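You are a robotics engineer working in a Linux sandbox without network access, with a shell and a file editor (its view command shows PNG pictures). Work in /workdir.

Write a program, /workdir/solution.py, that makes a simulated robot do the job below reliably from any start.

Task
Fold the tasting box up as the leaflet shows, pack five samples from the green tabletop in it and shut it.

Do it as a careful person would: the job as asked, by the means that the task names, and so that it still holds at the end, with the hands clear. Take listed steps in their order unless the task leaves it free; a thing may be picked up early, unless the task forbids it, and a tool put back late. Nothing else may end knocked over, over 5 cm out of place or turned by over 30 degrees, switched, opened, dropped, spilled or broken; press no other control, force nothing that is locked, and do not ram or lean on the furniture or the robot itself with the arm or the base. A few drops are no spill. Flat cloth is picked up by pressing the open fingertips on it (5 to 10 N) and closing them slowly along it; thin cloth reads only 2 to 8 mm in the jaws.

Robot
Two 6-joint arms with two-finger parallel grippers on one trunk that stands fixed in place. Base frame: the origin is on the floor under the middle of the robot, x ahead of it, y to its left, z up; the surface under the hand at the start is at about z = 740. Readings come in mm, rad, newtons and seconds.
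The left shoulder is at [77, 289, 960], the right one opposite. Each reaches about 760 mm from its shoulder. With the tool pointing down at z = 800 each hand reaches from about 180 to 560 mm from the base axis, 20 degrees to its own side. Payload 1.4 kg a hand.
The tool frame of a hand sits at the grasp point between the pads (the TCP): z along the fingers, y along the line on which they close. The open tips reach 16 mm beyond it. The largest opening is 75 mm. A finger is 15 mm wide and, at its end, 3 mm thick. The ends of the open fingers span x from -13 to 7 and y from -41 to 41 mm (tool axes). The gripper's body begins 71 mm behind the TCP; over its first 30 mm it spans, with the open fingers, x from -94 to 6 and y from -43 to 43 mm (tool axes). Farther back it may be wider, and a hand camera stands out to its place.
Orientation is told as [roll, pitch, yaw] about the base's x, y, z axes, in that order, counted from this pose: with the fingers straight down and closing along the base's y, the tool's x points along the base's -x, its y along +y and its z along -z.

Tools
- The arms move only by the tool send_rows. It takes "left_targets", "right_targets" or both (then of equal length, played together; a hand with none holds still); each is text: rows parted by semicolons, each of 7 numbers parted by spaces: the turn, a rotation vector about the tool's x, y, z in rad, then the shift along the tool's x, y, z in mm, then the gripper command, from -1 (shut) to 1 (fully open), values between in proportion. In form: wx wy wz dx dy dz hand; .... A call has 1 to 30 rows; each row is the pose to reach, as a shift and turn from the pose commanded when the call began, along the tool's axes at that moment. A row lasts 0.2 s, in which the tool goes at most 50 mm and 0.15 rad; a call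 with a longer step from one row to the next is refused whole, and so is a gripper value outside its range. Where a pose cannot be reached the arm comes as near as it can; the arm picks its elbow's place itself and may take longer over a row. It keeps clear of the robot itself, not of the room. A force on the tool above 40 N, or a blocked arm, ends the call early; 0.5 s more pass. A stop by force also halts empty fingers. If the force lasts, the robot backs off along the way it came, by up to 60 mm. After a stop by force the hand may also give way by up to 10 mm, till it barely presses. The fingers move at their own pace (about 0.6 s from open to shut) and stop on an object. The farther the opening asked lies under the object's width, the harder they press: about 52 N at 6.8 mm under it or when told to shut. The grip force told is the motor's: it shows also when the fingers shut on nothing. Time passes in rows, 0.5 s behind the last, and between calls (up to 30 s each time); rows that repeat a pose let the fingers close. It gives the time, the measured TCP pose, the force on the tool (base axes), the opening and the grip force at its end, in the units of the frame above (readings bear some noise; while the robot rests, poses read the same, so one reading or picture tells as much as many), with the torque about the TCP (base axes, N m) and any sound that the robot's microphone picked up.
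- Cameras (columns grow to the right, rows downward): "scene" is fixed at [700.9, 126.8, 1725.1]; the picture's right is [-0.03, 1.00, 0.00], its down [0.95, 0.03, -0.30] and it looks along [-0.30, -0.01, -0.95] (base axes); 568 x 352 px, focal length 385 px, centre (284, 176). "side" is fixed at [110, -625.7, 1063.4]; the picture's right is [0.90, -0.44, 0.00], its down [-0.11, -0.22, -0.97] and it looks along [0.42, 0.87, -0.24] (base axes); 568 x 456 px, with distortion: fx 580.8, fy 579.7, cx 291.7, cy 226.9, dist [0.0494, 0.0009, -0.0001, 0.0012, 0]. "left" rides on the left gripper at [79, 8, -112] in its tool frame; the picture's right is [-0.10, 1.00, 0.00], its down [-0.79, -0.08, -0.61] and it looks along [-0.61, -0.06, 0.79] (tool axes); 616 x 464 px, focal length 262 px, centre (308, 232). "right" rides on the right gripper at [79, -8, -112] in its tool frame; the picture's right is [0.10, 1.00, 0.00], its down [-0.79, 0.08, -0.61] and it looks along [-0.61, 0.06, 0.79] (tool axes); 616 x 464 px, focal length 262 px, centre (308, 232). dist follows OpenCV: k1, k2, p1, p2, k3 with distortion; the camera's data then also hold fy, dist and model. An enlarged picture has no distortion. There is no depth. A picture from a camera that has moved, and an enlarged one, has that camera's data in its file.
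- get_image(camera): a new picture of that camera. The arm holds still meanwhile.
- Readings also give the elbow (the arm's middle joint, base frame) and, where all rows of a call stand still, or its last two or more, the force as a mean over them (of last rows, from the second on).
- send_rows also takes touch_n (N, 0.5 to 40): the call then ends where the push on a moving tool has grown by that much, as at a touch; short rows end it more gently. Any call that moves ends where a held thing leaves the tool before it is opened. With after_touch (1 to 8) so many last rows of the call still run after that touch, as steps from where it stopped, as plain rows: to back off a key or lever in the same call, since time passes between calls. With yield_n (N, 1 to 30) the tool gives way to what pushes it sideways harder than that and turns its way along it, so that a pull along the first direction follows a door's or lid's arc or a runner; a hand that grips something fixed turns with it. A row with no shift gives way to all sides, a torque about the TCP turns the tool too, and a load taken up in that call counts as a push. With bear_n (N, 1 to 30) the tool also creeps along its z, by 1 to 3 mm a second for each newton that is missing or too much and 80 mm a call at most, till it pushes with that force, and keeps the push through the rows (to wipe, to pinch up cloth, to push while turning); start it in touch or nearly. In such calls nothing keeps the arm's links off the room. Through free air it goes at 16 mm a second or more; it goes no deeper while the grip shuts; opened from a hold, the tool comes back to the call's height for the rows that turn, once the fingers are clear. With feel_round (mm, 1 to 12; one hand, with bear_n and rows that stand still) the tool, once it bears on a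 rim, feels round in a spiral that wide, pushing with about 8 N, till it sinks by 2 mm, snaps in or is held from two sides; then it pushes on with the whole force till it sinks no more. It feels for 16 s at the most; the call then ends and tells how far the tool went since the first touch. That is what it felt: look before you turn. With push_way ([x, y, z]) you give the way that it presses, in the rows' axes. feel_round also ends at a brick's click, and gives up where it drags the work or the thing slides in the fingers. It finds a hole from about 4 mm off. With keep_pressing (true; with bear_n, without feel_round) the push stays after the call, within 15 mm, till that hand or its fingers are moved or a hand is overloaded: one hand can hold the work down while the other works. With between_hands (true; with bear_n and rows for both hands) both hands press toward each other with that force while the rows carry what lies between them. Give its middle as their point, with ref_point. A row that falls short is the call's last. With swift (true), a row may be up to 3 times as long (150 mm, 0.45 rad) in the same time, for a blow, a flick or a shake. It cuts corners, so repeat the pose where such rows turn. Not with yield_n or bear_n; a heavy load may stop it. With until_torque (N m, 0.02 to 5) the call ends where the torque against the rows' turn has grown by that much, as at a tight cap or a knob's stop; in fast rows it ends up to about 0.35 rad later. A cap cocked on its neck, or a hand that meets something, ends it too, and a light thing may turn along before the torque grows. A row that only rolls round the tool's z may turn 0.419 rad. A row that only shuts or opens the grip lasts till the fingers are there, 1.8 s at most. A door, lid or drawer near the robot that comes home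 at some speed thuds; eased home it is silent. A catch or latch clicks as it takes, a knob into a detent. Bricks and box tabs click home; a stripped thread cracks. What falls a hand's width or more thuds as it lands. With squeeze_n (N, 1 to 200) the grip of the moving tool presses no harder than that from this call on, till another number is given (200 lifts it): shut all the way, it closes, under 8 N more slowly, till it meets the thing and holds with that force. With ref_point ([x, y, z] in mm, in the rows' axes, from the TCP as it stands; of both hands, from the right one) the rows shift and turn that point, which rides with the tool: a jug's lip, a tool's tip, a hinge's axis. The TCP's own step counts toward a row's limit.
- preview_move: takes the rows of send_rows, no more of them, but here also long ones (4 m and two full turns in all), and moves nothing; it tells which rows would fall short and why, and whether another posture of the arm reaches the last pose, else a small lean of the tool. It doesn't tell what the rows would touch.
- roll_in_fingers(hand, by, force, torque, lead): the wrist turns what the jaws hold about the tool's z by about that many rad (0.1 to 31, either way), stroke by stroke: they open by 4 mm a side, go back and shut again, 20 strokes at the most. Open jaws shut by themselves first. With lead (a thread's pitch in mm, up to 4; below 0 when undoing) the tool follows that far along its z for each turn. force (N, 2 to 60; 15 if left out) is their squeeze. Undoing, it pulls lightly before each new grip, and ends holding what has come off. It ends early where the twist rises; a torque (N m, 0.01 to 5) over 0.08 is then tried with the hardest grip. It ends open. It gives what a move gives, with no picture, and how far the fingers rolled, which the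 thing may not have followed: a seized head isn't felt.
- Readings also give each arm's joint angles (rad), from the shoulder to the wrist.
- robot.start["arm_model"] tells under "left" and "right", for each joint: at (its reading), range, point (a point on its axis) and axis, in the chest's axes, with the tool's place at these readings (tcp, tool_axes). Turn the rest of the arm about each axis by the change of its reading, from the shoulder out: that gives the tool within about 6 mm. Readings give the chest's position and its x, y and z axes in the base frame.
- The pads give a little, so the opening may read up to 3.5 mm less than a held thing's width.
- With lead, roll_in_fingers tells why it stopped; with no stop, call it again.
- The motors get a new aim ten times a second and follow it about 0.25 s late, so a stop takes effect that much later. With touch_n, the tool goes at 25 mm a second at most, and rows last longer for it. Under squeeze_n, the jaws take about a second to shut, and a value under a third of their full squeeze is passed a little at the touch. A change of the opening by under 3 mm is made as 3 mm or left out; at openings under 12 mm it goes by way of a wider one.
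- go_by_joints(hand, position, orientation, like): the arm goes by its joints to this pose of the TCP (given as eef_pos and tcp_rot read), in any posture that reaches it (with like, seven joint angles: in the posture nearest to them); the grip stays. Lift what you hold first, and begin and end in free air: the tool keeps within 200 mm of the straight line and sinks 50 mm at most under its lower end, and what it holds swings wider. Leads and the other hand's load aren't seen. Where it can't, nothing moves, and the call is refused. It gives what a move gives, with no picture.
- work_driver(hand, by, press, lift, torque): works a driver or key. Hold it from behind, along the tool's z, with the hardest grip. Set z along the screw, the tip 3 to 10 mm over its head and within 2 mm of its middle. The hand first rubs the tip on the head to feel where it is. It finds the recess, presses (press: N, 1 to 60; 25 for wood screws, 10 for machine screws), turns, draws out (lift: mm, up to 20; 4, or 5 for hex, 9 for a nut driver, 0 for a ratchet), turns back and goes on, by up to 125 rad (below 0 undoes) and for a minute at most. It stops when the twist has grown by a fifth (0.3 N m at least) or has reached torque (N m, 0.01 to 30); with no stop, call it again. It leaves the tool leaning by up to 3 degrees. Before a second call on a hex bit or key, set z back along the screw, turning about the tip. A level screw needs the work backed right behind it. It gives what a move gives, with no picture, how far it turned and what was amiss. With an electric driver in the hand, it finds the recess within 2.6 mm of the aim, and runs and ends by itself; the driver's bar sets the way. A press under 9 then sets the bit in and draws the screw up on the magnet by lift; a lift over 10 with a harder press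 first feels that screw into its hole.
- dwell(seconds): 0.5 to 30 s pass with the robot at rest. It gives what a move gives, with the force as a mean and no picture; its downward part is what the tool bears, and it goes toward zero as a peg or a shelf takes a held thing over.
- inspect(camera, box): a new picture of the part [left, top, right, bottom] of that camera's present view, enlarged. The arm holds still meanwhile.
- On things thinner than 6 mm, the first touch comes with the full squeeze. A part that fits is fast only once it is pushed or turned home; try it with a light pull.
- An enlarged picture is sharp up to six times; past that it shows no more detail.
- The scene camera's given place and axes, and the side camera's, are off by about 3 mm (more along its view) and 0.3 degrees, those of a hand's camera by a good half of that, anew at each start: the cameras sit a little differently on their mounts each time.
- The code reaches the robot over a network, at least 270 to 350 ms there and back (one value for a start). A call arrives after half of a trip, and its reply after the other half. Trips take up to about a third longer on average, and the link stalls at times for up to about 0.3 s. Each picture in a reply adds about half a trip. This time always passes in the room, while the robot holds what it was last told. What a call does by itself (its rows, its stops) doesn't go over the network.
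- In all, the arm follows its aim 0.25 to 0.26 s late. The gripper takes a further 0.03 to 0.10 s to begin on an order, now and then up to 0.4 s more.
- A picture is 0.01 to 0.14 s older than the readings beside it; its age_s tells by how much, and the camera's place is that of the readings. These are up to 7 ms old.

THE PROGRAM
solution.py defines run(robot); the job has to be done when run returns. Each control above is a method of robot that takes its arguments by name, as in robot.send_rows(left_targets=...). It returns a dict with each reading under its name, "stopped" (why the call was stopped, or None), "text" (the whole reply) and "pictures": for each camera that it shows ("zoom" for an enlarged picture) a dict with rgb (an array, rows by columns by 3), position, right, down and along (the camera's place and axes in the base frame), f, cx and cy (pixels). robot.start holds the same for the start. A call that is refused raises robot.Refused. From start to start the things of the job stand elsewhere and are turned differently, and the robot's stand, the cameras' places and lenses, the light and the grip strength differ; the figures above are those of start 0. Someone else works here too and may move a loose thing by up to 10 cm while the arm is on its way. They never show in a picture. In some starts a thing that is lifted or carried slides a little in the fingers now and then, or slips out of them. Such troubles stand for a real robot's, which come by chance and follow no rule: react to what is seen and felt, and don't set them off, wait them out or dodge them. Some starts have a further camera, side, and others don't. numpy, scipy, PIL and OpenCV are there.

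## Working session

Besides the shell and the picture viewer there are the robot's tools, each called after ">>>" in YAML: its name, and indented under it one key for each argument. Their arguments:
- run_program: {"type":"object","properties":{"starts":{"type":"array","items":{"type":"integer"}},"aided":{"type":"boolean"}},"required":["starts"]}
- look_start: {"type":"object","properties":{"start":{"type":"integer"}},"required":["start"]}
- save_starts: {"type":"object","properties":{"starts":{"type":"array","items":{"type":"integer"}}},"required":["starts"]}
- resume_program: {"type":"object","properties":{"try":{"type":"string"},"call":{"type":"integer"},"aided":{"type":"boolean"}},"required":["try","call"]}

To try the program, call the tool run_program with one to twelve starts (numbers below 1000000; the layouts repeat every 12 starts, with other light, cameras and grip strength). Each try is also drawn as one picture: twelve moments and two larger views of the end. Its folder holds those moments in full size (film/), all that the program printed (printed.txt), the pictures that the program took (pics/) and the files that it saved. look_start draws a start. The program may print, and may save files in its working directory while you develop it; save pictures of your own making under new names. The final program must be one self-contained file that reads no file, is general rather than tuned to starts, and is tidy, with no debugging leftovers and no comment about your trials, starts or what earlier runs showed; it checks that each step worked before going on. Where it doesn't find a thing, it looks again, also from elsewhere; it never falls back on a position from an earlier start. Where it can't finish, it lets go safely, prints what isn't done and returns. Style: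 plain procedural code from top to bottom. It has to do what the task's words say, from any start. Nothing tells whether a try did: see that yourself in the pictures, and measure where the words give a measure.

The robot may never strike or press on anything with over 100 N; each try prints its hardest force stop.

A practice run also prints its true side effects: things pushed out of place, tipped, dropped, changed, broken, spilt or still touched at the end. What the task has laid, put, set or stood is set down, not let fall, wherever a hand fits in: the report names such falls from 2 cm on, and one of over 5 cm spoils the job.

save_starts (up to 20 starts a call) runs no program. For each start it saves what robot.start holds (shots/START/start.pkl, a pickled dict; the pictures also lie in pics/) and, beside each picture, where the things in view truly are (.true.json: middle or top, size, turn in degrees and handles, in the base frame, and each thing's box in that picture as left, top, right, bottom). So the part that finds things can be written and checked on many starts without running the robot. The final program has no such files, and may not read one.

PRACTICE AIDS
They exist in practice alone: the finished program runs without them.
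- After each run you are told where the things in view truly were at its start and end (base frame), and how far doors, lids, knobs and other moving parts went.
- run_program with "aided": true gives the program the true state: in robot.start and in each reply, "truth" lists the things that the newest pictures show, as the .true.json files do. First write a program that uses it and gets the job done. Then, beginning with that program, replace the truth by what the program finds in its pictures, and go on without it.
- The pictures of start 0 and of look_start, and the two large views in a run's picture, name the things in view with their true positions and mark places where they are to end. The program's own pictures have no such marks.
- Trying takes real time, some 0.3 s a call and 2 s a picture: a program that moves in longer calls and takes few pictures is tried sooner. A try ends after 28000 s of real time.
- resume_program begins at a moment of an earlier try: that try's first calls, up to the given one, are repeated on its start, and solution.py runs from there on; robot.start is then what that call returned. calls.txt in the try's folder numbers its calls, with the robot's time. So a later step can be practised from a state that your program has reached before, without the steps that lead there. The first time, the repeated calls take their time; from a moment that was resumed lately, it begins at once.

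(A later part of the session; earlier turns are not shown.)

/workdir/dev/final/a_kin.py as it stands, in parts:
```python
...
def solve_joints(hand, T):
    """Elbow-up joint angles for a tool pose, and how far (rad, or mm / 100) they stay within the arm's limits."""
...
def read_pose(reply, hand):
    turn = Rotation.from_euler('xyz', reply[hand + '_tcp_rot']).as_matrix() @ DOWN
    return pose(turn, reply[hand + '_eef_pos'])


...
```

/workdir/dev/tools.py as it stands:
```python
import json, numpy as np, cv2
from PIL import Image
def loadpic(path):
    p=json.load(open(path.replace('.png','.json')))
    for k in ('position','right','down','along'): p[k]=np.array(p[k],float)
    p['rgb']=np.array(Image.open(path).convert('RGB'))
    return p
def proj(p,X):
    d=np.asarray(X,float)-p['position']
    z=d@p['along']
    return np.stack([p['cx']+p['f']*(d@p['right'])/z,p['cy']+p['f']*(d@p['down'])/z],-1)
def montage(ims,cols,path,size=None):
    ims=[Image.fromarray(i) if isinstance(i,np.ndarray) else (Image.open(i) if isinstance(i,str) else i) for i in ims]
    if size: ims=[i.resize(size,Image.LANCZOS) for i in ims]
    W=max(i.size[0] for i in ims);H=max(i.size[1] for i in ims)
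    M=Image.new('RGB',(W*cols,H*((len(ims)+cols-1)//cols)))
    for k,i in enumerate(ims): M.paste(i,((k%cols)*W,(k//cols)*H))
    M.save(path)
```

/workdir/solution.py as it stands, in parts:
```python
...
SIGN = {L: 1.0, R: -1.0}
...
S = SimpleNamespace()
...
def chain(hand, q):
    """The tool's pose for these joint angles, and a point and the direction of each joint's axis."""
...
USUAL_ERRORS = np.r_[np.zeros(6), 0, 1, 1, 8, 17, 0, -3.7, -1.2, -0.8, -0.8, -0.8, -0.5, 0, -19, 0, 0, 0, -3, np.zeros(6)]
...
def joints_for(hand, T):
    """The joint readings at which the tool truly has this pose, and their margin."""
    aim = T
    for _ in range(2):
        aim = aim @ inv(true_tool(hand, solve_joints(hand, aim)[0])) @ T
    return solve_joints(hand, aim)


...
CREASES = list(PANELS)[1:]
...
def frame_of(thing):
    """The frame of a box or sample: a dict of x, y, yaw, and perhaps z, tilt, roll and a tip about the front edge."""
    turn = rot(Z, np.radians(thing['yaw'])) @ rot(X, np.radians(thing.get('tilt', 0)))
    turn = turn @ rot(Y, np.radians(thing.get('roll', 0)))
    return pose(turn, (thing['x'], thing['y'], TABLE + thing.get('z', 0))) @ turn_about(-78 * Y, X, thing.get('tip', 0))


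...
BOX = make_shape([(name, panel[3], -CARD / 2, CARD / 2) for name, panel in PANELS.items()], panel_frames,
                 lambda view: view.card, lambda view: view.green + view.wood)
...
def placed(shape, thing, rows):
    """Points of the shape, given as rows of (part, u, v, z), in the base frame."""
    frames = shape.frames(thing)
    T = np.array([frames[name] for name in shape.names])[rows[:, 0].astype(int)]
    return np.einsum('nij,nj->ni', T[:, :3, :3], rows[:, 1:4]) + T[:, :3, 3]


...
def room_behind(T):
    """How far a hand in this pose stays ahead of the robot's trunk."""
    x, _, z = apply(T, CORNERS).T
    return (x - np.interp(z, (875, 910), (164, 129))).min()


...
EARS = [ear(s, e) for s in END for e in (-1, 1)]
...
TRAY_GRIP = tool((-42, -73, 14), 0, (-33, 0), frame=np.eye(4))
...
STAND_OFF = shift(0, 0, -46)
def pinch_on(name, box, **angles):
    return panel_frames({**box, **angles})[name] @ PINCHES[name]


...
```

```bash
cd /workdir; cat vb.sh; W=210 ./vb.sh 050_start3 68 400 | cut -c1-230 | head -150
```

```text
#!/bin/bash
# vb.sh RUN from to : compact verbose log between call numbers
awk -v a=$2 -v b=$3 '{ if (match($0,/#[0-9]+/)) n=substr($0,RSTART+1,RLENGTH-1)+0; if (n>=a && n<=b) print }' /workdir/runs/$1/verb.txt | sed -E 's/^ *[0-9]+ +//; s/\| TRUE \[\(\[([0-9-]+)\.0, ([0-9-]+)\.0, [0-9]+\.0\], ([0-9-]+)\.0, ([0-9.-]+)\)\]/|\1,\2,\3/; s/ +/ /g; s/\[ /[/g; s/\.0 / /g; s/the force on the tool passed its limit.*/FORCE/' | cut -c1-${W:-170}
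==== #68 raise_sides
#69 raise_side l[-116 9 65] e[-2 -1 -1] F[-2 0 3] w74.9 N0 |504,191,16 
#71 look l moved 0: ns=-1 x=501 y=188 yaw=16 |504,191,16 
#72 rock_side l[-119 10 0] e[-2 0 -2] F[-1 1 8] w74.9 N0 |504,191,16 
#73 rock_side l[-117 10 -3] e[-4 0 -2] F[-4 0 23] w64.8 N10 |503,190,16 
#74 rock_side l[-116 10 4] e[0 0 -1] F[-4 0 18] w63.4 N11 |503,190,16 ns=15
#75 rock_side l[-112 9 8] e[2 -1 -2] F[-4 0 18] w54 N0 |503,190,16 ns=4
#76 raise_side l[-116 10 67] e[-2 0 1] F[-7 3 0] w74.9 N0 |501,189,16 ns=4
#78 look l moved 4: ns=3 x=497 y=186 yaw=16 |501,189,16 ns=4
#79 rock_side l[-120 10 0] e[-3 0 -2] F[0 0 9] w74.9 N0 |501,189,16 ns=4
#80 rock_side l[-118 10 -3] e[-5 0 -2] F[-4 -1 22] w63.7 N12 |498,188,16 ns=4
#81 rock_side l[-119 10 5] e[-2 0 -1] F[-3 0 17] w58 N4 |499,188,16 ns=16
#82 rock_side l[-121 9 8] e[-8 -1 -1] F[-6 0 18] w46.4 N11 |500,189,16 ns=22
#83 rock_side l[-118 10 12] e[-12 0 1] F[-7 0 17] w46.4 N11 |500,189,16 ns=31
#84 rock_side l[-115 9 15] e[-11 -1 2] F[-7 0 15] w46.4 N11 |500,189,16 ns=40
#85 raise_side l[-113 10 65] e[1 0 -1] F[-7 3 0] w74.9 N0 |506,192,17 ns=14
#87 look l moved 7: ns=11 x=503 y=189 yaw=17 |506,192,17 ns=14
#88 rock_side l[-117 13 0] e[-1 3 -2] F[0 0 8] w74.9 N0 |506,192,16 ns=14
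#89 rock_side l[-116 12 -3] e[-3 2 -2] F[-3 0 23] w65.2 N10 |504,192,16 ns=14
#90 rock_side l[-118 11 4] e[-3 1 -1] F[-4 0 19] w54.7 N3 |505,192,17 ns=28
#91 rock_side l[-118 11 8] e[-9 1 -1] F[-6 0 18] w47.2 N10 |506,192,17 ns=37
#92 rock_side l[-115 11 11] e[-11 1 1] F[-7 0 16] w46.8 N9 |506,192,17 ns=46
#93 rock_side l[-114 10 13] e[-12 0 1] F[-26 7 21] w46.1 N12 |507,192,17 ns=53
#94 raise_side l[-116 10 68] e[-2 0 2] F[-7 3 1] w74.5 N0 |513,194,18 ns=23
#96 look l moved 7: ns=22 x=509 y=191 yaw=18 |513,194,18 ns=23
#97 rock_side l[-116 10 0] e[-2 0 -2] F[-1 1 9] w74.5 N0 |513,195,18 ns=23
#98 rock_side l[-113 10 -3] e[-3 0 -1] F[-3 -2 23] w62.6 N12 |512,194,18 ns=23
#99 rock_side l[-115 9 4] e[-3 -1 -1] F[-4 0 20] w49.7 N4 |513,194,18 ns=39
#100 rock_side l[-114 9 7] e[-10 -1 0] F[-5 0 18] w43.6 N14 |514,194,18 ns=49
#101 rock_side l[-112 9 10] e[-12 -1 1] F[-6 0 17] w43.2 N12 |514,194,18 ns=58
#102 send_rows STOP stopped in row 5 (left hand): FORCE
#103 let_go l[-98 2 27] e[3 2 -13] F[4 -2 -5] w64.4 N0 |517,190,20 ns=58
#104 look moved 6: ns=60 x=513 y=187 yaw=20 |517,190,20 ns=58
#106 raise_side l[-114 11 65] e[0 1 -1] F[6 -2 0] w74.5 N0 |517,190,20 ns=58
#108 look l moved 0: ns=60 x=513 y=187 yaw=20 |517,190,20 ns=58
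#109 crease_side l[-88 11 0] e[-2 1 -3] F[0 -1 16] w74.5 N0 |517,190,20 ns=58
#110 send_rows STOP stopped in row 22 (left hand): FORCE
#111 let_go l[-69 5 43] e[4 -6 -7] F[-2 0 -3] w50.4 N0 |538,198,22 ns=64
#112 look moved 22: ns=64 x=534 y=194 yaw=22 |538,198,22 ns=62
place ns=64 x=395 y=210 yaw=22 room 31
#114 slide l[-21 36 68] e[-1 1 -2] F[11 -3 0] w0 N39 |538,198,22 ns=62
#116 look l moved 0: ns=67 x=534 y=194 yaw=22 |538,198,22 ns=62
#118 slide l[-21 37 69] e[-1 2 -1] F[-1 0 -4] w0 N39 |410,213,16 ns=61
#120 look l moved 12: ns=64 x=407 y=209 yaw=16 |410,213,16 ns=61
#121 raise_side l[114 15 66] e[0 5 0] F[-12 1 0] w74.5 N0 |410,213,16 
#123 look l moved 1: ns=72 fs=2 x=407 y=210 yaw=17 |410,213,16 
#124 rock_side l[115 9 -1] e[-2 -1 -3] F[-2 -1 9] w74.5 N0 |410,213,16 
#125 rock_side l[113 8 -3] e[-1 -2 -2] F[6 0 22] w68.8 N14 |410,214,16 
#126 rock_side l[111 9 5] e[0 -1 -1] F[6 0 17] w67.7 N9 |410,214,16 fs=17
#127 rock_side l[107 8 8] e[-3 -2 -3] F[3 -1 16] w52.9 N0 |409,213,16 fs=5 ns=61
#128 raise_side l[115 10 65] e[1 0 -1] F[5 -1 -1] w74.9 N0 |408,212,16 fs=5
#130 look l moved 2: ns=71 fs=5 x=406 y=208 yaw=16 |408,212,16 fs=5
#131 rock_side l[115 9 -1] e[-1 -1 -3] F[6 -2 10] w74.9 N0 |408,212,16 fs=5
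#132 rock_side l[114 6 -3] e[1 -4 -2] F[7 0 21] w68 N16 |411,213,16 fs=6
#133 rock_side l[113 8 5] e[0 -2 -1] F[5 0 18] w67 N10 |411,213,16 fs=22
#134 rock_side l[103 7 6] e[-8 -3 -5] F[1 0 16] w42.1 N0 |412,213,16 fs=6 ns=61
#135 raise_side l[114 13 66] e[0 3 0] F[6 -1 -1] w74.5 N0 |411,212,16 fs=6 ns=61
#137 look l moved 2: ns=71 fs=7 x=408 y=208 yaw=17 |411,212,16 fs=6 ns=61
#138 rock_side l[115 8 -1] e[-2 -2 -3] F[-2 0 9] w74.5 N0 |411,212,16 fs=6
#139 rock_side l[115 7 -3] e[1 -3 -2] F[7 -1 20] w67.7 N9 |413,213,16 fs=7
#140 rock_side l[113 8 5] e[-1 -2 -1] F[5 0 17] w66.2 N11 |413,213,16 fs=23
#141 rock_side l[111 7 8] e[0 -3 -2] F[4 0 16] w54 N0 |408,211,16 fs=11
#142 raise_side l[119 7 69] e[5 -3 3] F[9 -1 -1] w74.9 N0 |405,210,16 fs=9
#144 look l moved 5: ns=66 fs=10 x=403 y=207 yaw=16 |405,210,16 fs=9
#145 rock_side l[114 10 -1] e[-2 0 -3] F[-4 0 8] w74.9 N0 |405,210,16 fs=9
#146 rock_side l[114 9 -3] e[1 -1 -2] F[7 -1 20] w67.7 N14 |407,211,16 fs=9
#147 send_rows STOP stopped in row 8 (left hand): FORCE
#148 let_go l[109 7 105] e[4 -3 -5] F[0 0 -4] w74.9 N0 |398,209,15 fs=9 ns=60
#149 look moved 7: ns=64 fs=9 x=396 y=205 yaw=16 |398,209,15 fs=9 ns=60
#151 raise_side l[113 11 64] e[-1 1 -2] F[-10 2 0] w74.9 N0 |398,209,15 fs=9 ns=60
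#153 look l moved 0: ns=70 fs=8 x=395 y=204 yaw=16 |398,209,15 fs=9 ns=60
#154 rock_side l[116 9 -1] e[-1 -1 -3] F[3 -2 10] w74.9 N0 |398,209,15 fs=9
#155 rock_side l[114 8 -3] e[0 -2 -2] F[6 0 21] w67.7 N16 |400,209,16 fs=10
#156 rock_side l[114 8 5] e[2 -2 -1] F[1 1 15] w55.4 N4 |396,208,15 fs=24
#157 rock_side l[112 8 8] e[8 -2 -1] F[6 0 14] w47.5 N12 |394,207,15 fs=31
#158 rock_side l[111 7 11] e[11 -3 1] F[6 0 11] w47.2 N10 |394,207,15 fs=39
#159 rock_side l[109 7 15] e[11 -3 2] F[7 1 7] w47.2 N9 |393,207,15 fs=48 ns=60
#160 raise_side l[119 8 65] e[5 -2 -1] F[6 -2 -1] w74.9 N0 |387,206,15 fs=19
#162 look l moved 11: ns=66 fs=20 x=384 y=202 yaw=15 |387,206,15 fs=19
#163 rock_side l[113 10 -1] e[-1 0 -3] F[5 -2 10] w74.5 N0 |387,206,15 fs=19
#164 rock_side l[112 10 -3] e[1 0 -2] F[6 1 21] w66.6 N13 |389,206,15 fs=20
#165 rock_side l[113 9 4] e[2 -1 -1] F[5 -1 17] w52.2 N3 |385,205,15 fs=35
#166 rock_side l[110 8 7] e[8 -2 -1] F[6 1 15] w45.7 N8 |382,204,14 fs=43
#167 rock_side l[109 8 11] e[11 -2 1] F[5 0 12] w44.6 N12 |382,204,14 fs=52
#168 rock_side l[107 8 14] e[11 -2 2] F[7 1 8] w44.3 N9 |382,204,14 fs=60 ns=60
#169 raise_side l[118 10 65] e[4 0 -1] F[9 -2 0] w74.9 N0 |379,203,14 fs=26
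#171 look l moved 7: ns=68 fs=27 x=378 y=199 yaw=15 |379,203,14 fs=26
#172 rock_side l[112 10 -1] e[0 0 -2] F[0 0 9] w74.9 N0 |379,203,14 fs=26
#173 rock_side l[109 9 -3] e[1 -1 -2] F[5 0 22] w64.4 N12 |381,203,14 fs=27
#174 rock_side l[109 8 4] e[1 -2 -1] F[4 -1 17] w50.4 N4 |378,203,14 fs=44
#175 rock_side l[107 8 7] e[7 -2 -1] F[5 0 15] w41.8 N9 |375,202,14 fs=54
#176 rock_side l[106 7 10] e[11 -3 1] F[6 1 10] w40.3 N11 |375,202,14 fs=63 ns=60
#177 rock_side l[103 7 17] e[10 -3 6] F[3 1 10] w33.1 N9 |375,202,14 fs=77 ns=60
#178 raise_side l[114 10 67] e[0 0 1] F[3 -1 -1] w74.9 N0 |375,199,14 fs=36
#180 look l moved 7: ns=68 fs=38 x=372 y=195 yaw=15 |375,199,14 fs=36
#181 rock_side l[106 9 -1] e[-2 -1 -2] F[1 0 9] w74.9 N0 |375,199,14 fs=36
#182 rock_side l[97 7 -3] e[-7 -3 -2] F[1 0 23] w48.6 N5 |377,200,15 fs=59 ns=60
#183 rock_side l[86 8 1] e[-9 -2 -3] F[3 -1 17] w25.6 N14 |378,200,15 fs=100 ns=60
#184 raise_side l[113 10 64] e[-1 0 -2] F[-9 2 0] w74.5 N0 |371,198,14 fs=50
#186 look l moved 3: ns=70 fs=52 x=369 y=194 yaw=14 |371,198,14 fs=50
#187 crease_side l[90 9 -1] e[1 -1 -4] F[2 1 17] w74.5 N0 |369,198,14 fs=50 ns=60
#188 crease_side l[68 9 6] e[4 -1 -1] F[5 0 12] w27.4 N0 |364,197,14 fs=116 ns=60
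#190 raise_side l[114 9 65] e[0 -1 -1] F[-7 1 1] w74.9 N0 |363,195,13 fs=67
#192 look l moved 9: ns=72 fs=68 x=361 y=191 yaw=14 |363,195,13 fs=67
#193 crease_side l[85 9 0] e[-1 -1 -3] F[1 2 16] w74.9 N0 |363,195,13 fs=67 ns=60
#194 crease_side l[64 10 7] e[3 0 0] F[5 0 12] w30.2 N2 |359,194,13 fs=131 ns=60
#196 raise_side l[113 9 65] e[-1 -1 -1] F[-9 2 0] w74.9 N0 |359,193,13 fs=78
#198 look l moved 4: ns=71 fs=79 x=357 y=189 yaw=13 |359,193,13 fs=78
place ns=71 fs=79 x=440 y=200 yaw=0 room 35
#199 take_side l[102 -3 68] e[-1 -3 -2] F[9 -3 0] w49.7 N0 |359,193,13 fs=78 ns=60
#201 look l moved 0: ns=62 fs=79 x=357 y=189 yaw=13 |359,193,13 fs=78 ns=60
#202 pinch l[98 -1 19] e[1 -1 4] F[7 -2 1] w2.2 N55 |360,193,13 fs=90 ns=60
#203 carry l[95 -1 76] e[-1 -1 1] F[-1 0 -3] w40 N0 |440,202,1 fs=78 ns=60
#205 look l moved 3: ns=63 fs=78 x=437 y=198 yaw=1 |440,202,1 fs=78 ns=60
#206 raise_side l[-114 8 64] e[0 -2 -2] F[6 -2 -1] w74.9 N0 |440,202,1 ns=60 fs=78
#208 look l moved 0: ns=61 fs=81 x=437 y=198 yaw=1 |440,202,1 ns=60 fs=78
#209 crease_side l[-90 7 0] e[-4 -3 -3] F[2 -2 16] w74.9 N0 |440,202,1 ns=60 fs=78
#210 crease_side l[-72 6 6] e[-7 -4 0] F[-7 0 16] w27.7 N3 |444,201,1 ns=118 fs=77
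#212 raise_side l[-110 9 65] e[4 -1 -1] F[5 -2 -2] w74.9 N0 |444,202,1 ns=68 fs=77
#214 look l moved 4: ns=69 fs=82 x=441 y=198 yaw=1 |444,202,1 ns=68 fs=77
#215 crease_side l[-89 9 0] e[-3 -1 -3] F[0 -1 15] w74.9 N0 |444,202,1 ns=68 fs=77
#216 crease_side l[-70 8 7] e[-6 -2 0] F[-7 0 17] w28.8 N2 |444,201,1 ns=131 fs=77
#218 raise_side l[-112 7 66] e[2 -3 0] F[5 -2 -2] w74.9 N0 |444,202,1 ns=77 fs=77
#220 look l moved 0: ns=78 fs=81 x=441 y=198 yaw=1 |444,202,1 ns=77 fs=77
==== #220 turn_ears_in
place ns=78 fs=81 x=420 y=190 yaw=0 room 27
#221 take_side l[-104 -1 71] e[-1 -1 1] F[-4 5 0] w49.7 N0 |444,202,1 ns=77 fs=77
#223 look l moved 0: ns=78 fs=81 x=441 y=198 yaw=1 |444,202,1 ns=77 fs=77
#224 pinch l[-99 1 21] e[-3 1 6] F[-8 0 6] w2.2 N56 |441,201,1 ns=91 fs=77
#225 carry l[-96 2 76] e[0 2 1] F[0 1 -4] w40 N0 |432,197,0 ns=77 fs=77
#227 look l moved 9: ns=78 fs=82 x=428 y=193 yaw=0 |432,197,0 ns=77 fs=77
#228 work_on_ears r[-154 -672 193] e[-2 0 -2] F[1 0 0] w74.9 N0 |432,197,0 ns=77 fs=77
#229 work_on_ears r[59 -159 1] e[-19 9 -2] F[-9 -5 17] w0 N38 |432,199,0 ns=77 fs=77
#230 turn_ear l[-105 -108 80] e[-2 -2 3] F[-4 5 1] w56.2 N0 |432,199,0 ns=77 fs=77
#232 look l moved 2: ns=78 fs=80 x=428 y=195 yaw=0 |432,199,0 ns=77 fs=77
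#233 pinch l[-97 -109 26] e[0 -3 4] F[-6 4 3] w2.2 N57 |430,198,1 ns=90 fs=77 bw=-1
#234 turn_ear l[-77 -44 26] e[2 1 4] F[5 -3 1] w2.2 N57 |430,198,1 nfe=147 ns=91 fs=77
#237 turn_ear l[-104 105 76] e[0 -1 -1] F[6 -1 -2] w56.2 N0 |430,198,1 ns=77 nfe=82
#239 look l moved 1: ns=78 nfe=80 fs=80 x=427 y=194 yaw=1 |430,198,1 ns=77 nfe=82
#240 pinch l[-96 107 23] e[1 0 1] F[-5 0 3] w2.2 N57 |430,199,1 ns=90
#241 turn_ear l[-78 46 23] e[1 1 1] F[7 -1 0] w2.2 N57 |430,199,1 nbe=148 ns=90 nfe=82
#244 turn_ear l[102 114 82] e[-1 0 0] F[-12 0 -1] w56.2 N0 |430,199,1 fs=77 nfe=82
#246 look l moved 1: ns=79 nfe=80 nbe=80 fs=77 x=427 y=195 yaw=1 |430,199,1 fs=77 nfe=82
#247 pinch l[100 115 30] e[4 0 3] F[9 -2 -1] w2.2 N57 |432,200,0 iw=1 fw=-2 fs=91
#248 turn_ear l[74 42 29] e[3 1 2] F[9 0 0] w2.2 N57 |432,200,0 fbe=141 fs=92 nbe=87 nfe=82
#250 work_on_ears l[60 78 76] e[4 1 -2] F[0 0 -3] w30.2 N0 r[59 -159 3] e[-18 12 0] F[7 2 5] w0 N38 |432,200,0 fbe=84 fs=78 nbe=87
#251 work_on_ears r[-89 -165 2] e[-14 3 -1] F[-5 -6 21] w0 N38 |436,207,1 fbe=84 nfe=82 fs=78 nbe=87
#252 turn_ear l[101 -118 82] e[-3 -3 0] F[-13 5 -1] w56.2 N0 |436,207,1 nfe=82 fs=78 ns=77 fbe=84 nbe=87
#254 look l moved 9: ns=80 nfe=80 nbe=80 fs=79 fbe=80 x=433 y=202 yaw=1 |436,207,1 nfe=82 fs=78 ns=77 fbe=84 nbe=87
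#255 pinch l[99 -114 28] e[2 0 1] F[13 -3 0] w2.2 N57 |438,207,1 nfe=82 fs=90 ns=77 fbe=84
```

```bash
cd /workdir; W=190 ./vb.sh 050_start3 260 400 | head -32; echo; W=190 ./vb.sh 050_start7 223 400 | grep -v -e '^#2[2-3][0-9] raise_front' | head -40
```

```text
#261 look l moved 3: ns=79 nfe=80 nbe=80 fs=82 ffe=79 fbe=83 x=435 y=203 yaw=1 |439,207,1 ffe=78 fs=78 nfe=82 fbe=84 ns=77 nbe=87
==== #261 fold_front
#262 take_side l[-103 43 69] e[-1 1 -1] F[6 -2 -1] w50 N0 |439,207,1 nbe=87 ns=77 nfe=82 fbe=84
#264 look l moved 0: ns=78 nfe=81 nbe=79 fs=83 ffe=77 fbe=83 x=436 y=204 yaw=1 |439,207,1 nbe=87 ns=77 nfe=82 fbe=84
#265 pinch l[-100 42 17] e[-3 0 2] F[-7 -2 5] w2.2 N57 |435,206,1 nbe=87 ns=91 nfe=82 fbe=84
UNREACHABLE right raise_front 1321 work_on_front 1386 [477. 134. 837.] (array([0.6, 1.4, 0.2, 1. , 0.9, 0.7]), np.float64(-0.03851141331977601))
#266 let_go l[-95 59 105] e[9 3 -5] F[0 -2 -3] w24.1 N0 |444,211,-1 nbe=87 ns=78 nfe=82 fbe=84
#267 let_go r[-19 -250 138] e[4 2 -4] F[7 4 0] w74.9 N0 |444,211,-1 nbe=87 ns=78 nfe=82 fbe=84
#268 look moved 3: ns=78 nfe=81 nbe=79 fs=83 ffe=77 fbe=83 x=441 y=207 yaw=-1 |444,211,-1 nbe=87 ns=78 nfe=82 fbe=84
#270 take_side l[-103 40 70] e[0 -2 0] F[-1 1 3] w50 N0 |444,211,-1 nbe=87 ns=78 nfe=82 fbe=84
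#272 look l moved 0: ns=79 nfe=82 nbe=80 fs=80 ffe=76 fbe=83 x=441 y=207 yaw=-1 |444,211,-1 nbe=87 ns=78 nfe=82 fbe=84
#273 pinch l[-98 41 20] e[-2 -1 5] F[-6 0 6] w2.2 N57 |442,211,-1 nbe=87 ns=90 nfe=82 fbe=84
#274 regain l[-69 41 113] e[3 -1 -2] F[0 -1 -4] w2.2 N57 |464,211,-1 nbe=87 ns=66 nfe=82 fbe=84
UNREACHABLE right raise_front 1321 work_on_front 1386 [475. 155. 840.] (array([0.6, 1.4, 0.2, 1. , 0.9, 0.7]), np.float64(-0.11483985789621329))
#276 let_go l[-62 60 167] e[10 3 10] F[0 -1 -4] w24.1 N0 |460,211,-1 nbe=87 ns=68 nfe=82 fbe=84
#277 let_go r[-23 -273 181] e[2 1 3] F[-1 0 -3] w74.9 N0 |460,211,-1 nbe=87 ns=68 nfe=82 fbe=84 fs=77
#278 look moved 16: ns=78 nfe=81 nbe=80 fs=80 ffe=76 fbe=83 x=457 y=207 yaw=-1 |460,211,-1 nbe=87 ns=68 nfe=82 fbe=84 fs=77
#280 take_side l[-105 43 70] e[-2 1 0] F[0 2 2] w50 N0 |460,211,-1 nbe=87 ns=68 nfe=82 fbe=84 fs=77
#282 look l moved 0: ns=69 nfe=83 nbe=79 fs=81 ffe=75 fbe=83 x=457 y=207 yaw=-1 |460,211,-1 nbe=87 ns=68 nfe=82 fbe=84 fs=77
#283 pinch l[-98 41 18] e[-2 -1 3] F[-6 0 4] w2.2 N57 |457,211,0 nbe=87 ns=90 nfe=82 fbe=84 fs=77
#284 regain l[-69 40 113] e[4 -2 -2] F[0 -1 -3] w2.2 N57 |479,208,-1 nbe=87 ns=65 nfe=82 fbe=84
UNREACHABLE right raise_front 1321 work_on_front 1386 [490. 120. 830.] (array([0.5, 1.4, 0.2, 1. , 0.9, 0.7]), np.float64(-0.034187640099193006))
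#286 let_go l[-64 60 166] e[8 4 10] F[-1 -1 -4] w24.1 N0 |474,213,-2 nbe=87 ns=68 nfe=82 fbe=84 fs=77
#287 look moved 14: ns=70 nfe=84 nbe=81 fs=82 ffe=75 fbe=83 x=471 y=209 yaw=-2 |474,213,-2 nbe=87 ns=68 nfe=82 fbe=84 fs=77
#289 take_side l[-103 42 70] e[0 0 0] F[1 1 3] w50 N0 |474,213,-2 nbe=87 ns=68 nfe=82 fbe=84 fs=77
#291 look l moved 0: ns=69 nfe=84 nbe=81 fs=79 ffe=76 fbe=83 x=470 y=209 yaw=-2 |474,213,-2 nbe=87 ns=68 nfe=82 fbe=84 fs=77
#292 pinch l[-99 42 19] e[-2 0 4] F[-7 2 6] w2.2 N52 |471,212,-2 nbe=87 ns=91 nfe=82 fbe=83 fs=77
#293 regain l[-71 41 113] e[2 -1 -2] F[0 -1 -3] w2.2 N52 |492,210,-2 nbe=87 ns=66 nfe=82 fbe=83
UNREACHABLE right raise_front 1321 work_on_front 1386 [502. 106. 818.] (array([0.5, 1.5, 0.2, 1. , 0.9, 0.6]), np.float64(-0.03358693691719281))
#295 let_go l[-65 57 166] e[9 1 10] F[0 -2 -4] w24.1 N0 |487,212,-2 nbe=87 ns=68 nfe=82 fbe=83 fs=77
#296 look moved 14: ns=70 nfe=85 nbe=85 fs=79 ffe=76 fbe=83 x=484 y=208 yaw=-2 |487,212,-2 nbe=87 ns=68 nfe=82 fbe=83 fs=77
#298 take_side l[-104 43 70] e[-1 1 0] F[1 2 3] w50 N0 |487,212,-2 nbe=87 ns=68 nfe=82 fbe=83 fs=77

#223 look l moved 1: ns=76 nfe=80 nbe=81 fs=82 ffe=79 fbe=85 x=400 y=161 yaw=1 |404,167,1 ffe=78 fs=81 nfe=82 fbe=84 ns=71
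==== #223 fold_front
#224 take_side l[-104 41 70] e[-2 -1 0] F[5 -2 0] w50.1 N0 |404,167,1 nbe=87 ns=71 nfe=82 fbe=84
#226 look l moved 0: ns=72 nfe=83 nbe=81 fs=81 ffe=79 fbe=85 x=400 y=161 yaw=1 |404,167,1 nbe=87 ns=71 nfe=82 fbe=84
#227 pinch l[-100 43 19] e[-3 1 4] F[-7 -1 7] w2 N60 |400,165,1 nbe=87 ns=91 nfe=82 fbe=84
#232 look r moved 13: front=41 ns=89 nfe=83 nbe=81 fs=78 ffe=79 fbe=85 x=413 y=164 yaw=5 |417,170,5 nbe=87 ns=88 iw=1 wt=1 nfe=84 fw=40 ffe=78
#233 roll_front l[-104 50 19] e[4 4 4] F[-2 5 20] w2 N60 r[37 -200 59] e[1 -3 -3] F[8 2 -3] w16 N0 |407,71,1 nbe=87 ns=89 iw=1 wt=1 nfe=86 fw=39 ffe=78
#235 look r moved 11: front=40 ns=92 nfe=83 nbe=81 fs=78 ffe=79 fbe=86 x=403 y=66 yaw=1 |407,71,1 nbe=87 ns=89 iw=1 wt=1 nfe=86 fw=39 ffe=78
#237 roll_front r[33 -73 19] e[-2 0 6] F[7 7 1] w8.5 N60 |407,71,1 iw=111 fw=90 wt=69 nbe=87 ffe=90 ns=90 nfe=90 fs=88
#238 lock_front r[25 -65 27] e[15 8 2] F[9 6 -2] w27.7 N1 |407,70,1 iw=81 wt=68 fw=87 nbe=87 ns=90 ffe=89 nfe=89 fs=88
#239 lock_front r[24 -71 27] e[14 2 2] F[8 5 1] w12.7 N12 |407,70,1 wt=73 iw=99 fw=90 nbe=87 ns=90 ffe=90 nfe=90 fs=88
#240 lock_front r[24 -71 26] e[14 2 6] F[0 -3 11] w12.7 N12 |407,70,1 wt=73 iw=99 fw=90 nbe=87 ns=90 ffe=90 nfe=90 fs=88
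#241 lock_front r[22 -71 24] e[12 2 8] F[-3 -4 20] w12.7 N12 |407,70,1 wt=73 iw=99 fw=90 nbe=87 ns=90 ffe=90 nfe=90 fs=88
#242 lock_front r[20 -73 19] e[10 0 7] F[1 0 25] w13.2 N14 |407,70,1 iw=100 wt=73 fw=89 nbe=87 ns=90 ffe=90 nfe=90 fs=88
#243 lock_front r[18 -74 10] e[8 -1 2] F[0 -2 27] w13.4 N16 |407,70,1 iw=100 fw=90 wt=72 nbe=87 ffe=90 ns=90 nfe=90 fs=88
#244 lock_front r[45 -73 25] e[0 0 0] F[-10 -6 1] w27.4 N0 |407,70,1 ffe=90 nbe=87 wt=76 iw=103 fw=90 ns=89 fs=88 nfe=90
#245 lock_front r[45 -73 25] e[0 0 0] F[-8 -6 1] w9 N29 |407,70,1 ffe=90 nbe=87 wt=77 iw=103 fw=90 ns=89 fs=89 nfe=90
#246 lock_front r[45 -73 23] e[0 0 3] F[1 1 12] w9 N29 |407,70,1 ffe=90 nbe=87 wt=77 iw=103 fw=90 ns=89 fs=89 nfe=90
#247 lock_front r[44 -73 21] e[-1 0 5] F[2 3 21] w9 N30 |407,70,1 ffe=90 nbe=87 wt=77 iw=103 fw=90 ns=89 fs=89 nfe=90
#248 lock_front r[42 -74 18] e[-3 -1 6] F[-1 0 25] w9 N30 |407,70,1 ffe=90 nbe=87 wt=77 iw=103 fw=90 ns=89 fs=89 nfe=90
#249 lock_front r[40 -75 13] e[-5 -2 5] F[2 3 29] w9 N29 |407,70,1 ffe=90 nbe=87 wt=78 iw=102 fw=90 ns=89 fs=89 nfe=90
#250 lock_front r[-24 -73 22] e[1 0 -3] F[6 5 -2] w27.9 N0 |407,70,1 iw=100 fw=90 wt=79 nfe=90 nbe=87 ns=89 ffe=90 fs=89
#251 lock_front r[-25 -73 22] e[0 0 -3] F[6 5 1] w9 N27 |407,70,1 iw=101 fw=90 wt=80 nfe=90 nbe=87 ns=89 ffe=90 fs=89
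#252 lock_front r[-26 -73 21] e[-1 0 1] F[-1 -1 10] w9 N27 |407,70,1 iw=101 fw=90 wt=80 nfe=90 nbe=87 ns=89 ffe=90 fs=89
#253 lock_front r[-26 -73 20] e[-1 0 4] F[1 0 19] w9 N28 |407,70,1 iw=101 fw=90 wt=80 nfe=90 nbe=87 ns=89 ffe=90 fs=89
#254 lock_front r[-29 -74 17] e[-4 -1 5] F[0 0 26] w9 N28 |407,70,1 iw=100 fw=90 wt=80 nfe=90 nbe=87 ns=89 ffe=90 fs=89
#255 send_rows {'heard': 'click, click'}
#255 lock_front r[-31 -76 12] e[-6 -3 4] F[2 1 31] w9 N28 |407,70,1 iw=100 fw=90 wt=80 nfe=90 nbe=87 ns=89 ffe=90 fs=89
#256 send_rows {'right hand out of reach, approached as far as the arm can': 'row 3 (row 3: the arm would meet the other arm; short by 19 mm and 0.052 rad)'}
#257 let_go l[-93 50 108] e[4 -7 -2] F[-2 -1 -3] w51.9 N0 |407,70,1 iw=100 fw=90 wt=80 nfe=90 ns=89 ffe=90 nbe=87 fs=89
#258 let_go r[-49 -82 74] e[-12 -10 -36] F[-1 -1 -3] w30 N0 |402,65,0 wt=80 nfe=90 iw=99 fw=90 nbe=87 ns=89 ffe=90 fs=89
#259 look moved 8: front=91 top=85 inner=95 ns=92 nfe=83 nbe=81 fs=86 ffe=87 fbe=86 x=398 y=59 yaw=0 |402,65,0 wt=80 nfe=90 iw=99 fw=90 nbe=87 ns=89 ffe=90 fs=89
==== #259 raise_back_wall
#260 send_rows {'right hand out of reach, approached as far as the arm can': 'row 1 (row 1: the arm would meet the other arm; short by 16 mm and 0 rad)'}
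STUCK a pose was out of reach
#261 let_go l[-91 70 150] e[3 -5 -3] F[-2 -1 -3] w74.1 N0 |402,65,0 wt=80 nfe=90 iw=99 fw=90 ns=89 ffe=90 nbe=87 fs=89
#262 send_rows {'right hand out of reach, approached as far as the arm can': 'row 8 (row 8: the arm would meet the other arm; short by 17 mm and 0 rad)'}
#263 send_rows {'right hand out of reach, approached as far as the arm can': 'row 6 (row 6: the arm would meet the other arm; short by 27 mm and 0.035 rad)'}
#264 send_rows {'right hand out of reach, approached as far as the arm can': 'row 6 (row 6: the arm would meet the other arm; short by 29 mm and 0.035 rad)'}
```

```bash
cd /workdir; cat dev/fin.py | head -30; cat > /tmp/s1.py <<'E'
exec(open('/workdir/dev/fin.py').read())
import pickle
for run,ns in (('050_start3',(84,92,93,101,102,109,110,146,147)),):
    lg=pickle.load(open(f'/workdir/runs/{run}/log.pkl','rb'))['log']
    for e in lg:
        if e['n'] in ns:
            r=e['r']; q=np.array(r['left_joint angles']); cmd,aim,slip,push=e['arm']['left']
            qm,m=solve_joints('left',read_pose(r,'left')); qc,mc=solve_joints('left',cmd)
            print(e['n'],qm.round(2),round(m,2),'cmd-q',(qc-qm).round(3),round(mc,2),r['left_wrist_force'],(r['stopped'] or '')[:200])
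E
python3 /tmp/s1.py; grep -h "STOP" runs/050_*/verb.txt | cut -c1-260
```

```text
# loads the final program's pieces into the caller's namespace, plus offline helpers
import glob,pickle,json,sys,time
for f in sorted(glob.glob('/workdir/dev/final/[a-z]_*.py')): exec(compile(open(f).read(),f,'exec'))
exec(open('/workdir/dev/tools.py').read())
np.set_printoptions(precision=2,suppress=True,linewidth=200)
def shot(n):
    s=pickle.load(open(f'/workdir/shots/{n}/start.pkl','rb'))
    tr=[x for f in glob.glob(f'/workdir/shots/{n}/pics/*.true.json') for x in (lambda j:j if isinstance(j,list) else j.get('things',j))(json.load(open(f)))]
    b=[x for x in tr if x['name']=='tasting box'][0]
    return s,dict(x=b['centre'][0],y=b['centre'][1],yaw=b['yaw']),sorted({(*x['centre'][:2],x['yaw']) for x in tr if x['name']=='sample'})
def draw(rgb,view,shape,thing,k=1):
    I=cv2.resize(rgb,None,fx=k,fy=k,interpolation=cv2.INTER_CUBIC)
    for p in outline_points(view,shape,thing)[1]: cv2.circle(I,tuple(int(round(((c+.5)*k-.5)*8)) for c in p),6,(0,0,255),-1,cv2.LINE_AA,3)
    for p in find_edges(view,shape,thing,3)[2]: cv2.circle(I,tuple(int(round(((c+.5)*k-.5)*8)) for c in p),5,(255,0,0),-1,cv2.LINE_AA,3)
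    return I
def classes(v): return (np.dstack([v.card,v.green+v.card*.8,v.wood]).clip(0,1)*255).astype(np.uint8)
def runlog(name): return pickle.load(open(glob.glob(f'/workdir/runs/{name}*/log.pkl')[0],'rb'))
def view_of(e):
    d=e['view']; rgb=cv2.imdecode(d['png'],1); v=make_view(dict(d['pic'],rgb=rgb),d['cast']); v.camera=d['camera']
    c=np.unpackbits(d['clear'])[:v.card.size].reshape(v.card.shape)
    for im in (v.card,v.green,v.wood,v.clear): im*=c
    v.rgb=rgb; return v
def shown(v,shape=None,thing=None):
    I=v.rgb.copy(); I[cv2.morphologyEx(v.clear.astype(np.uint8),cv2.MORPH_GRADIENT,np.ones((2,2)))>0]=(255,0,255)
    return draw(I,v,shape,thing) if shape else I
84 [ 0.33  1.18  1.02  1.47  1.23 -1.08] 0.07 cmd-q [-0.01  0.08  0.01 -0.14 -0.01 -0.04] 0.21 [-7.1, -0.3, 15.2] 
92 [ 0.34  1.06  1.21  1.27  1.29 -1.02] 0.26 cmd-q [-0.01  0.09  0.02 -0.14 -0.01 -0.03] 0.41 [-7.0, 0.0, 16.5] 
93 [ 0.31  1.19  1.    1.47  1.24 -1.07] 0.07 cmd-q [-0.01  0.1  -0.03 -0.1  -0.01 -0.05] 0.17 [-25.6, 6.8, 20.8] 
101 [ 0.33  1.08  1.15  1.29  1.28 -1.01] 0.25 cmd-q [-0.01  0.1   0.   -0.13  0.   -0.03] 0.38 [-6.3, 0.1, 17.2] 
102 [ 0.3   1.22  0.89  1.47  1.22 -1.03] 0.06 cmd-q [-0.01  0.13 -0.03 -0.06  0.01 -0.07] 0.13 [8.8, -2.7, 3.4] stopped in row 5 (left hand): the force on the tool passed its limit at 40 N (the readings are from after the stop); the commanded pose is now the measured one
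109 [ 0.43  0.79  1.65  0.67  1.57 -0.81] 0.86 cmd-q [-0.01  0.09  0.04  0.01 -0.06 -0.  ] 0.86 [0.1, -1.3, 16.2] 
110 [ 0.29  1.23  0.83  1.43  1.31 -1.  ] 0.11 cmd-q [-0.01  0.1   0.01 -0.15  0.01 -0.04] 0.23 [6.4, -2.8, 1.6] stopped in row 22 (left hand): the force on the tool passed its limit at 40 N (the readings are from after the stop); the commanded pose is now the measured one
146 [ 0.19  0.99  1.26  0.87  1.55 -1.11] 0.66 cmd-q [ 0.01  0.11  0.06 -0.08 -0.07  0.  ] 0.73 [6.8, -1.0, 19.9] 
147 [ 0.23  0.81  1.58  0.55  1.66 -1.07] 0.98 cmd-q [ 0.01  0.08  0.06 -0.02 -0.05  0.03] 1.0 [-0.6, 0.2, 2.4] stopped in row 8 (left hand): the force on the tool passed its limit at 40 N (the readings are from after the stop); the commanded pose is now the measured one
 457 #185 send_rows STOP stopped in row 21 (left hand): the force on the tool passed its limit at 40 N (the readings are from after the stop); the commanded pose is now the measured one {'stopped in row 21 (left hand)': 'the force on the tool passed its limit 
 235 #102 send_rows STOP stopped in row 5 (left hand): the force on the tool passed its limit at 40 N (the readings are from after the stop); the commanded pose is now the measured one {'stopped in row 5 (left hand)': 'the force on the tool passed its limit at
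 249 #110 send_rows STOP stopped in row 22 (left hand): the force on the tool passed its limit at 40 N (the readings are from after the stop); the commanded pose is now the measured one {'stopped in row 22 (left hand)': 'the force on the tool passed its limit 
 329 #147 send_rows STOP stopped in row 8 (left hand): the force on the tool passed its limit at 40 N (the readings are from after the stop); the commanded pose is now the measured one {'stopped in row 8 (left hand)': 'the force on the tool passed its limit at
```

```bash
cd /workdir; cat > /tmp/m5.py <<'E'
exec(open('/workdir/dev/fin.py').read())
S.arm={h:SimpleNamespace(errors=USUAL_ERRORS) for h in SIGN}
base=dict(dict.fromkeys(CREASES,0.0),tip=0,front=90,top=85,inner=95,**{n:88 for n in EARS+['near side','far side']})
def mg(h,T):
    q,m=joints_for(h,T); return min(m,room_behind(chain(h,q)[0])/100)
for yaw in (30,36,42,48,55):
    print('yaw',yaw)
    for x in range(400,490,15):
        row=[]
        for y in range(60,200,20):
            box=dict(base,x=x,y=y,yaw=yaw); t=dict(box,tip=40)
            P=[pinch_on('far wing',t)@STAND_OFF]+[pinch_on('far wing',t,tip=a,back=b,lid=l) for a,b,l in ((40,0,0),(0,54,0),(0,104,-10))]
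            ml=min(mg(L,T) for T in P); mr=min(mg(R,frame_of(b)@TRAY_GRIP) for b in (box,t))
            row.append('%3.0f/%3.0f'%(100*ml,100*mr))
        print(x,'slab %3.0f'%placed(BOX,box,BOX.rim)[:,0].min(),*row)
E
python3 /tmp/m5.py; grep -n "tray\|wing" runs/041_start0/solution.py | tail -22 | cut -c1-200
```

```text
yaw 30
400 slab 161 -33/ 87 -34/ 87 -34/ 87 -26/ 87 -24/ 87 -23/ 87 -25/ 87
415 slab 176 -59/ 86 -49/ 89 -41/ 91 -36/ 94 -34/ 97 -34/ 99 -34/102
430 slab 191 -101/ 85 -91/ 88 -84/ 90 -78/ 93 -75/ 96 -74/ 98 -75/ 92
445 slab 206 -143/ 84 -133/ 87 -126/ 89 -121/ 92 -118/ 95 -117/ 97 -118/ 83
460 slab 221 -185/ 84 -176/ 86 -169/ 89 -164/ 91 -160/ 94 -159/ 87 -160/ 73
475 slab 236 -227/ 83 -218/ 85 -211/ 88 -206/ 90 -203/ 91 -202/ 77 -203/ 63
yaw 36
400 slab 147 -13/ 80 -11/ 82  -9/ 85  -9/ 87  -9/ 90  -9/ 92 -10/ 94
415 slab 162 -33/ 79 -33/ 82 -25/ 84 -23/ 86 -22/ 89 -23/ 91 -25/ 93
430 slab 177 -49/ 79 -41/ 81 -35/ 83 -33/ 85 -33/ 88 -34/ 90 -34/ 89
445 slab 192 -91/ 78 -84/ 80 -78/ 82 -74/ 85 -73/ 87 -73/ 89 -76/ 79
460 slab 207 -134/ 78 -126/ 80 -120/ 82 -117/ 84 -115/ 86 -116/ 83 -119/ 69
475 slab 222 -176/ 77 -168/ 79 -163/ 81 -160/ 83 -158/ 83 -159/ 72 -161/ 58
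yaw 42
400 slab 136   0/ 74   1/ 76   1/ 78   1/ 80   1/ 82   0/ 85  -1/ 87
415 slab 151  -9/ 74  -7/ 76  -7/ 78  -7/ 80  -7/ 82  -8/ 84  -9/ 86
430 slab 166 -25/ 73 -21/ 75 -19/ 77 -19/ 79 -19/ 81 -20/ 83 -23/ 81
445 slab 181 -38/ 73 -32/ 75 -32/ 76 -33/ 78 -33/ 80 -33/ 76 -33/ 68
460 slab 196 -80/ 73 -73/ 74 -69/ 76 -67/ 76 -67/ 70 -69/ 62 -73/ 54
475 slab 211 -122/ 72 -116/ 72 -112/ 68 -110/ 62 -110/ 56 -112/ 48 -116/ 40
yaw 48
400 slab 119   9/ 70  10/ 72  10/ 73   9/ 75   9/ 76   8/ 78   7/ 80
415 slab 134   3/ 70   4/ 71   4/ 73   4/ 74   3/ 76   2/ 75   1/ 67
430 slab 149  -4/ 69  -4/ 71  -3/ 72  -4/ 74  -4/ 69  -6/ 62  -7/ 53
445 slab 164 -16/ 69 -15/ 70 -14/ 67 -14/ 61 -15/ 55 -17/ 48 -19/ 40
460 slab 179 -31/ 60 -31/ 57 -32/ 52 -32/ 47 -32/ 41 -33/ 34 -33/ 26
475 slab 194 -66/ 45 -61/ 42 -58/ 38 -57/ 33 -58/ 27 -62/ 20 -67/ 12
yaw 55
400 slab 102  18/ 67  18/ 68  18/ 69  17/ 69  16/ 62  15/ 55  14/ 46
415 slab 117  14/ 67  14/ 65  13/ 60  13/ 55  12/ 48  11/ 41   9/ 33
430 slab 132   9/ 54   9/ 50   8/ 46   8/ 40   7/ 34   6/ 27   4/ 19
445 slab 147   2/ 39   2/ 35   2/ 31   1/ 26   0/ 20  -1/ 13  -3/  5
460 slab 162  -7/ 24  -6/ 21  -6/ 16  -7/ 11  -8/  6 -10/ -3 -12/-25
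475 slab 177 -25/  9 -22/  6 -21/  2 -22/ -9 -25/-26 -32/-46 -33/-67
123:        panels[end + ' wing'] = ('lid', (s * 92.2, 0), (0, -s), flip([(92.2, 134), (100.5, 135.5), (109, 141), (117.5, 151), (126, 164), (134.6, 180.7), (134.6, 246.7), (92.2, 263)]))
285:    return {x['name'][12:].replace('left', 'near').replace('right', 'far').replace(' wall', '').replace('wall ', '').replace('lid wing', 'wing'): x['now'] for x in S.last.get('truth') or [] if 'no
459:def wing_grip(s, psi=0.2):
470:    G = wing_grip(1)
483:def wing(s, tilt, back, top=152, dwell=8):
484:    name = ('near' if s < 0 else 'far') + ' wing'
485:    at = lambda a: frame(name, tilted(tilt), back=back, **{name: a}) @ wing_grip(s)
492:MIDDLE = {'lid': (0, 199), 'lid flap': (0, 290.5), 'far wing': (110.8, 202.4), 'near wing': (-110.8, 202.4), 'back': (0, 102)}
497:    tr = truth(); seen = {x['name'][12:].replace('left', 'near').replace('right', 'far').replace(' wall', '').replace('lid wing', 'wing'): x['centre'] for x in S.last.get('truth') or [] if 'now' i
498:    names = ['back', 'lid', 'flap', 'far wing', 'near wing']; key = {'flap': 'lid flap'}
514:def wing2(s, box, ang, psi=0.2, top=154, dwell=8):
515:    name = ('near' if s < 0 else 'far') + ' wing'
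516:    at = lambda a: frame(name, box, **{**ang, name: a}) @ wing_grip(s, psi)
528:        H = inv(S.box) @ tool([-45, -73, 14], 0, (-33, 0)); G = wing_grip(1)
542:        wing2(1, tilted(10), dict(back=45, lid=15)); lid_state(true_pose())
```

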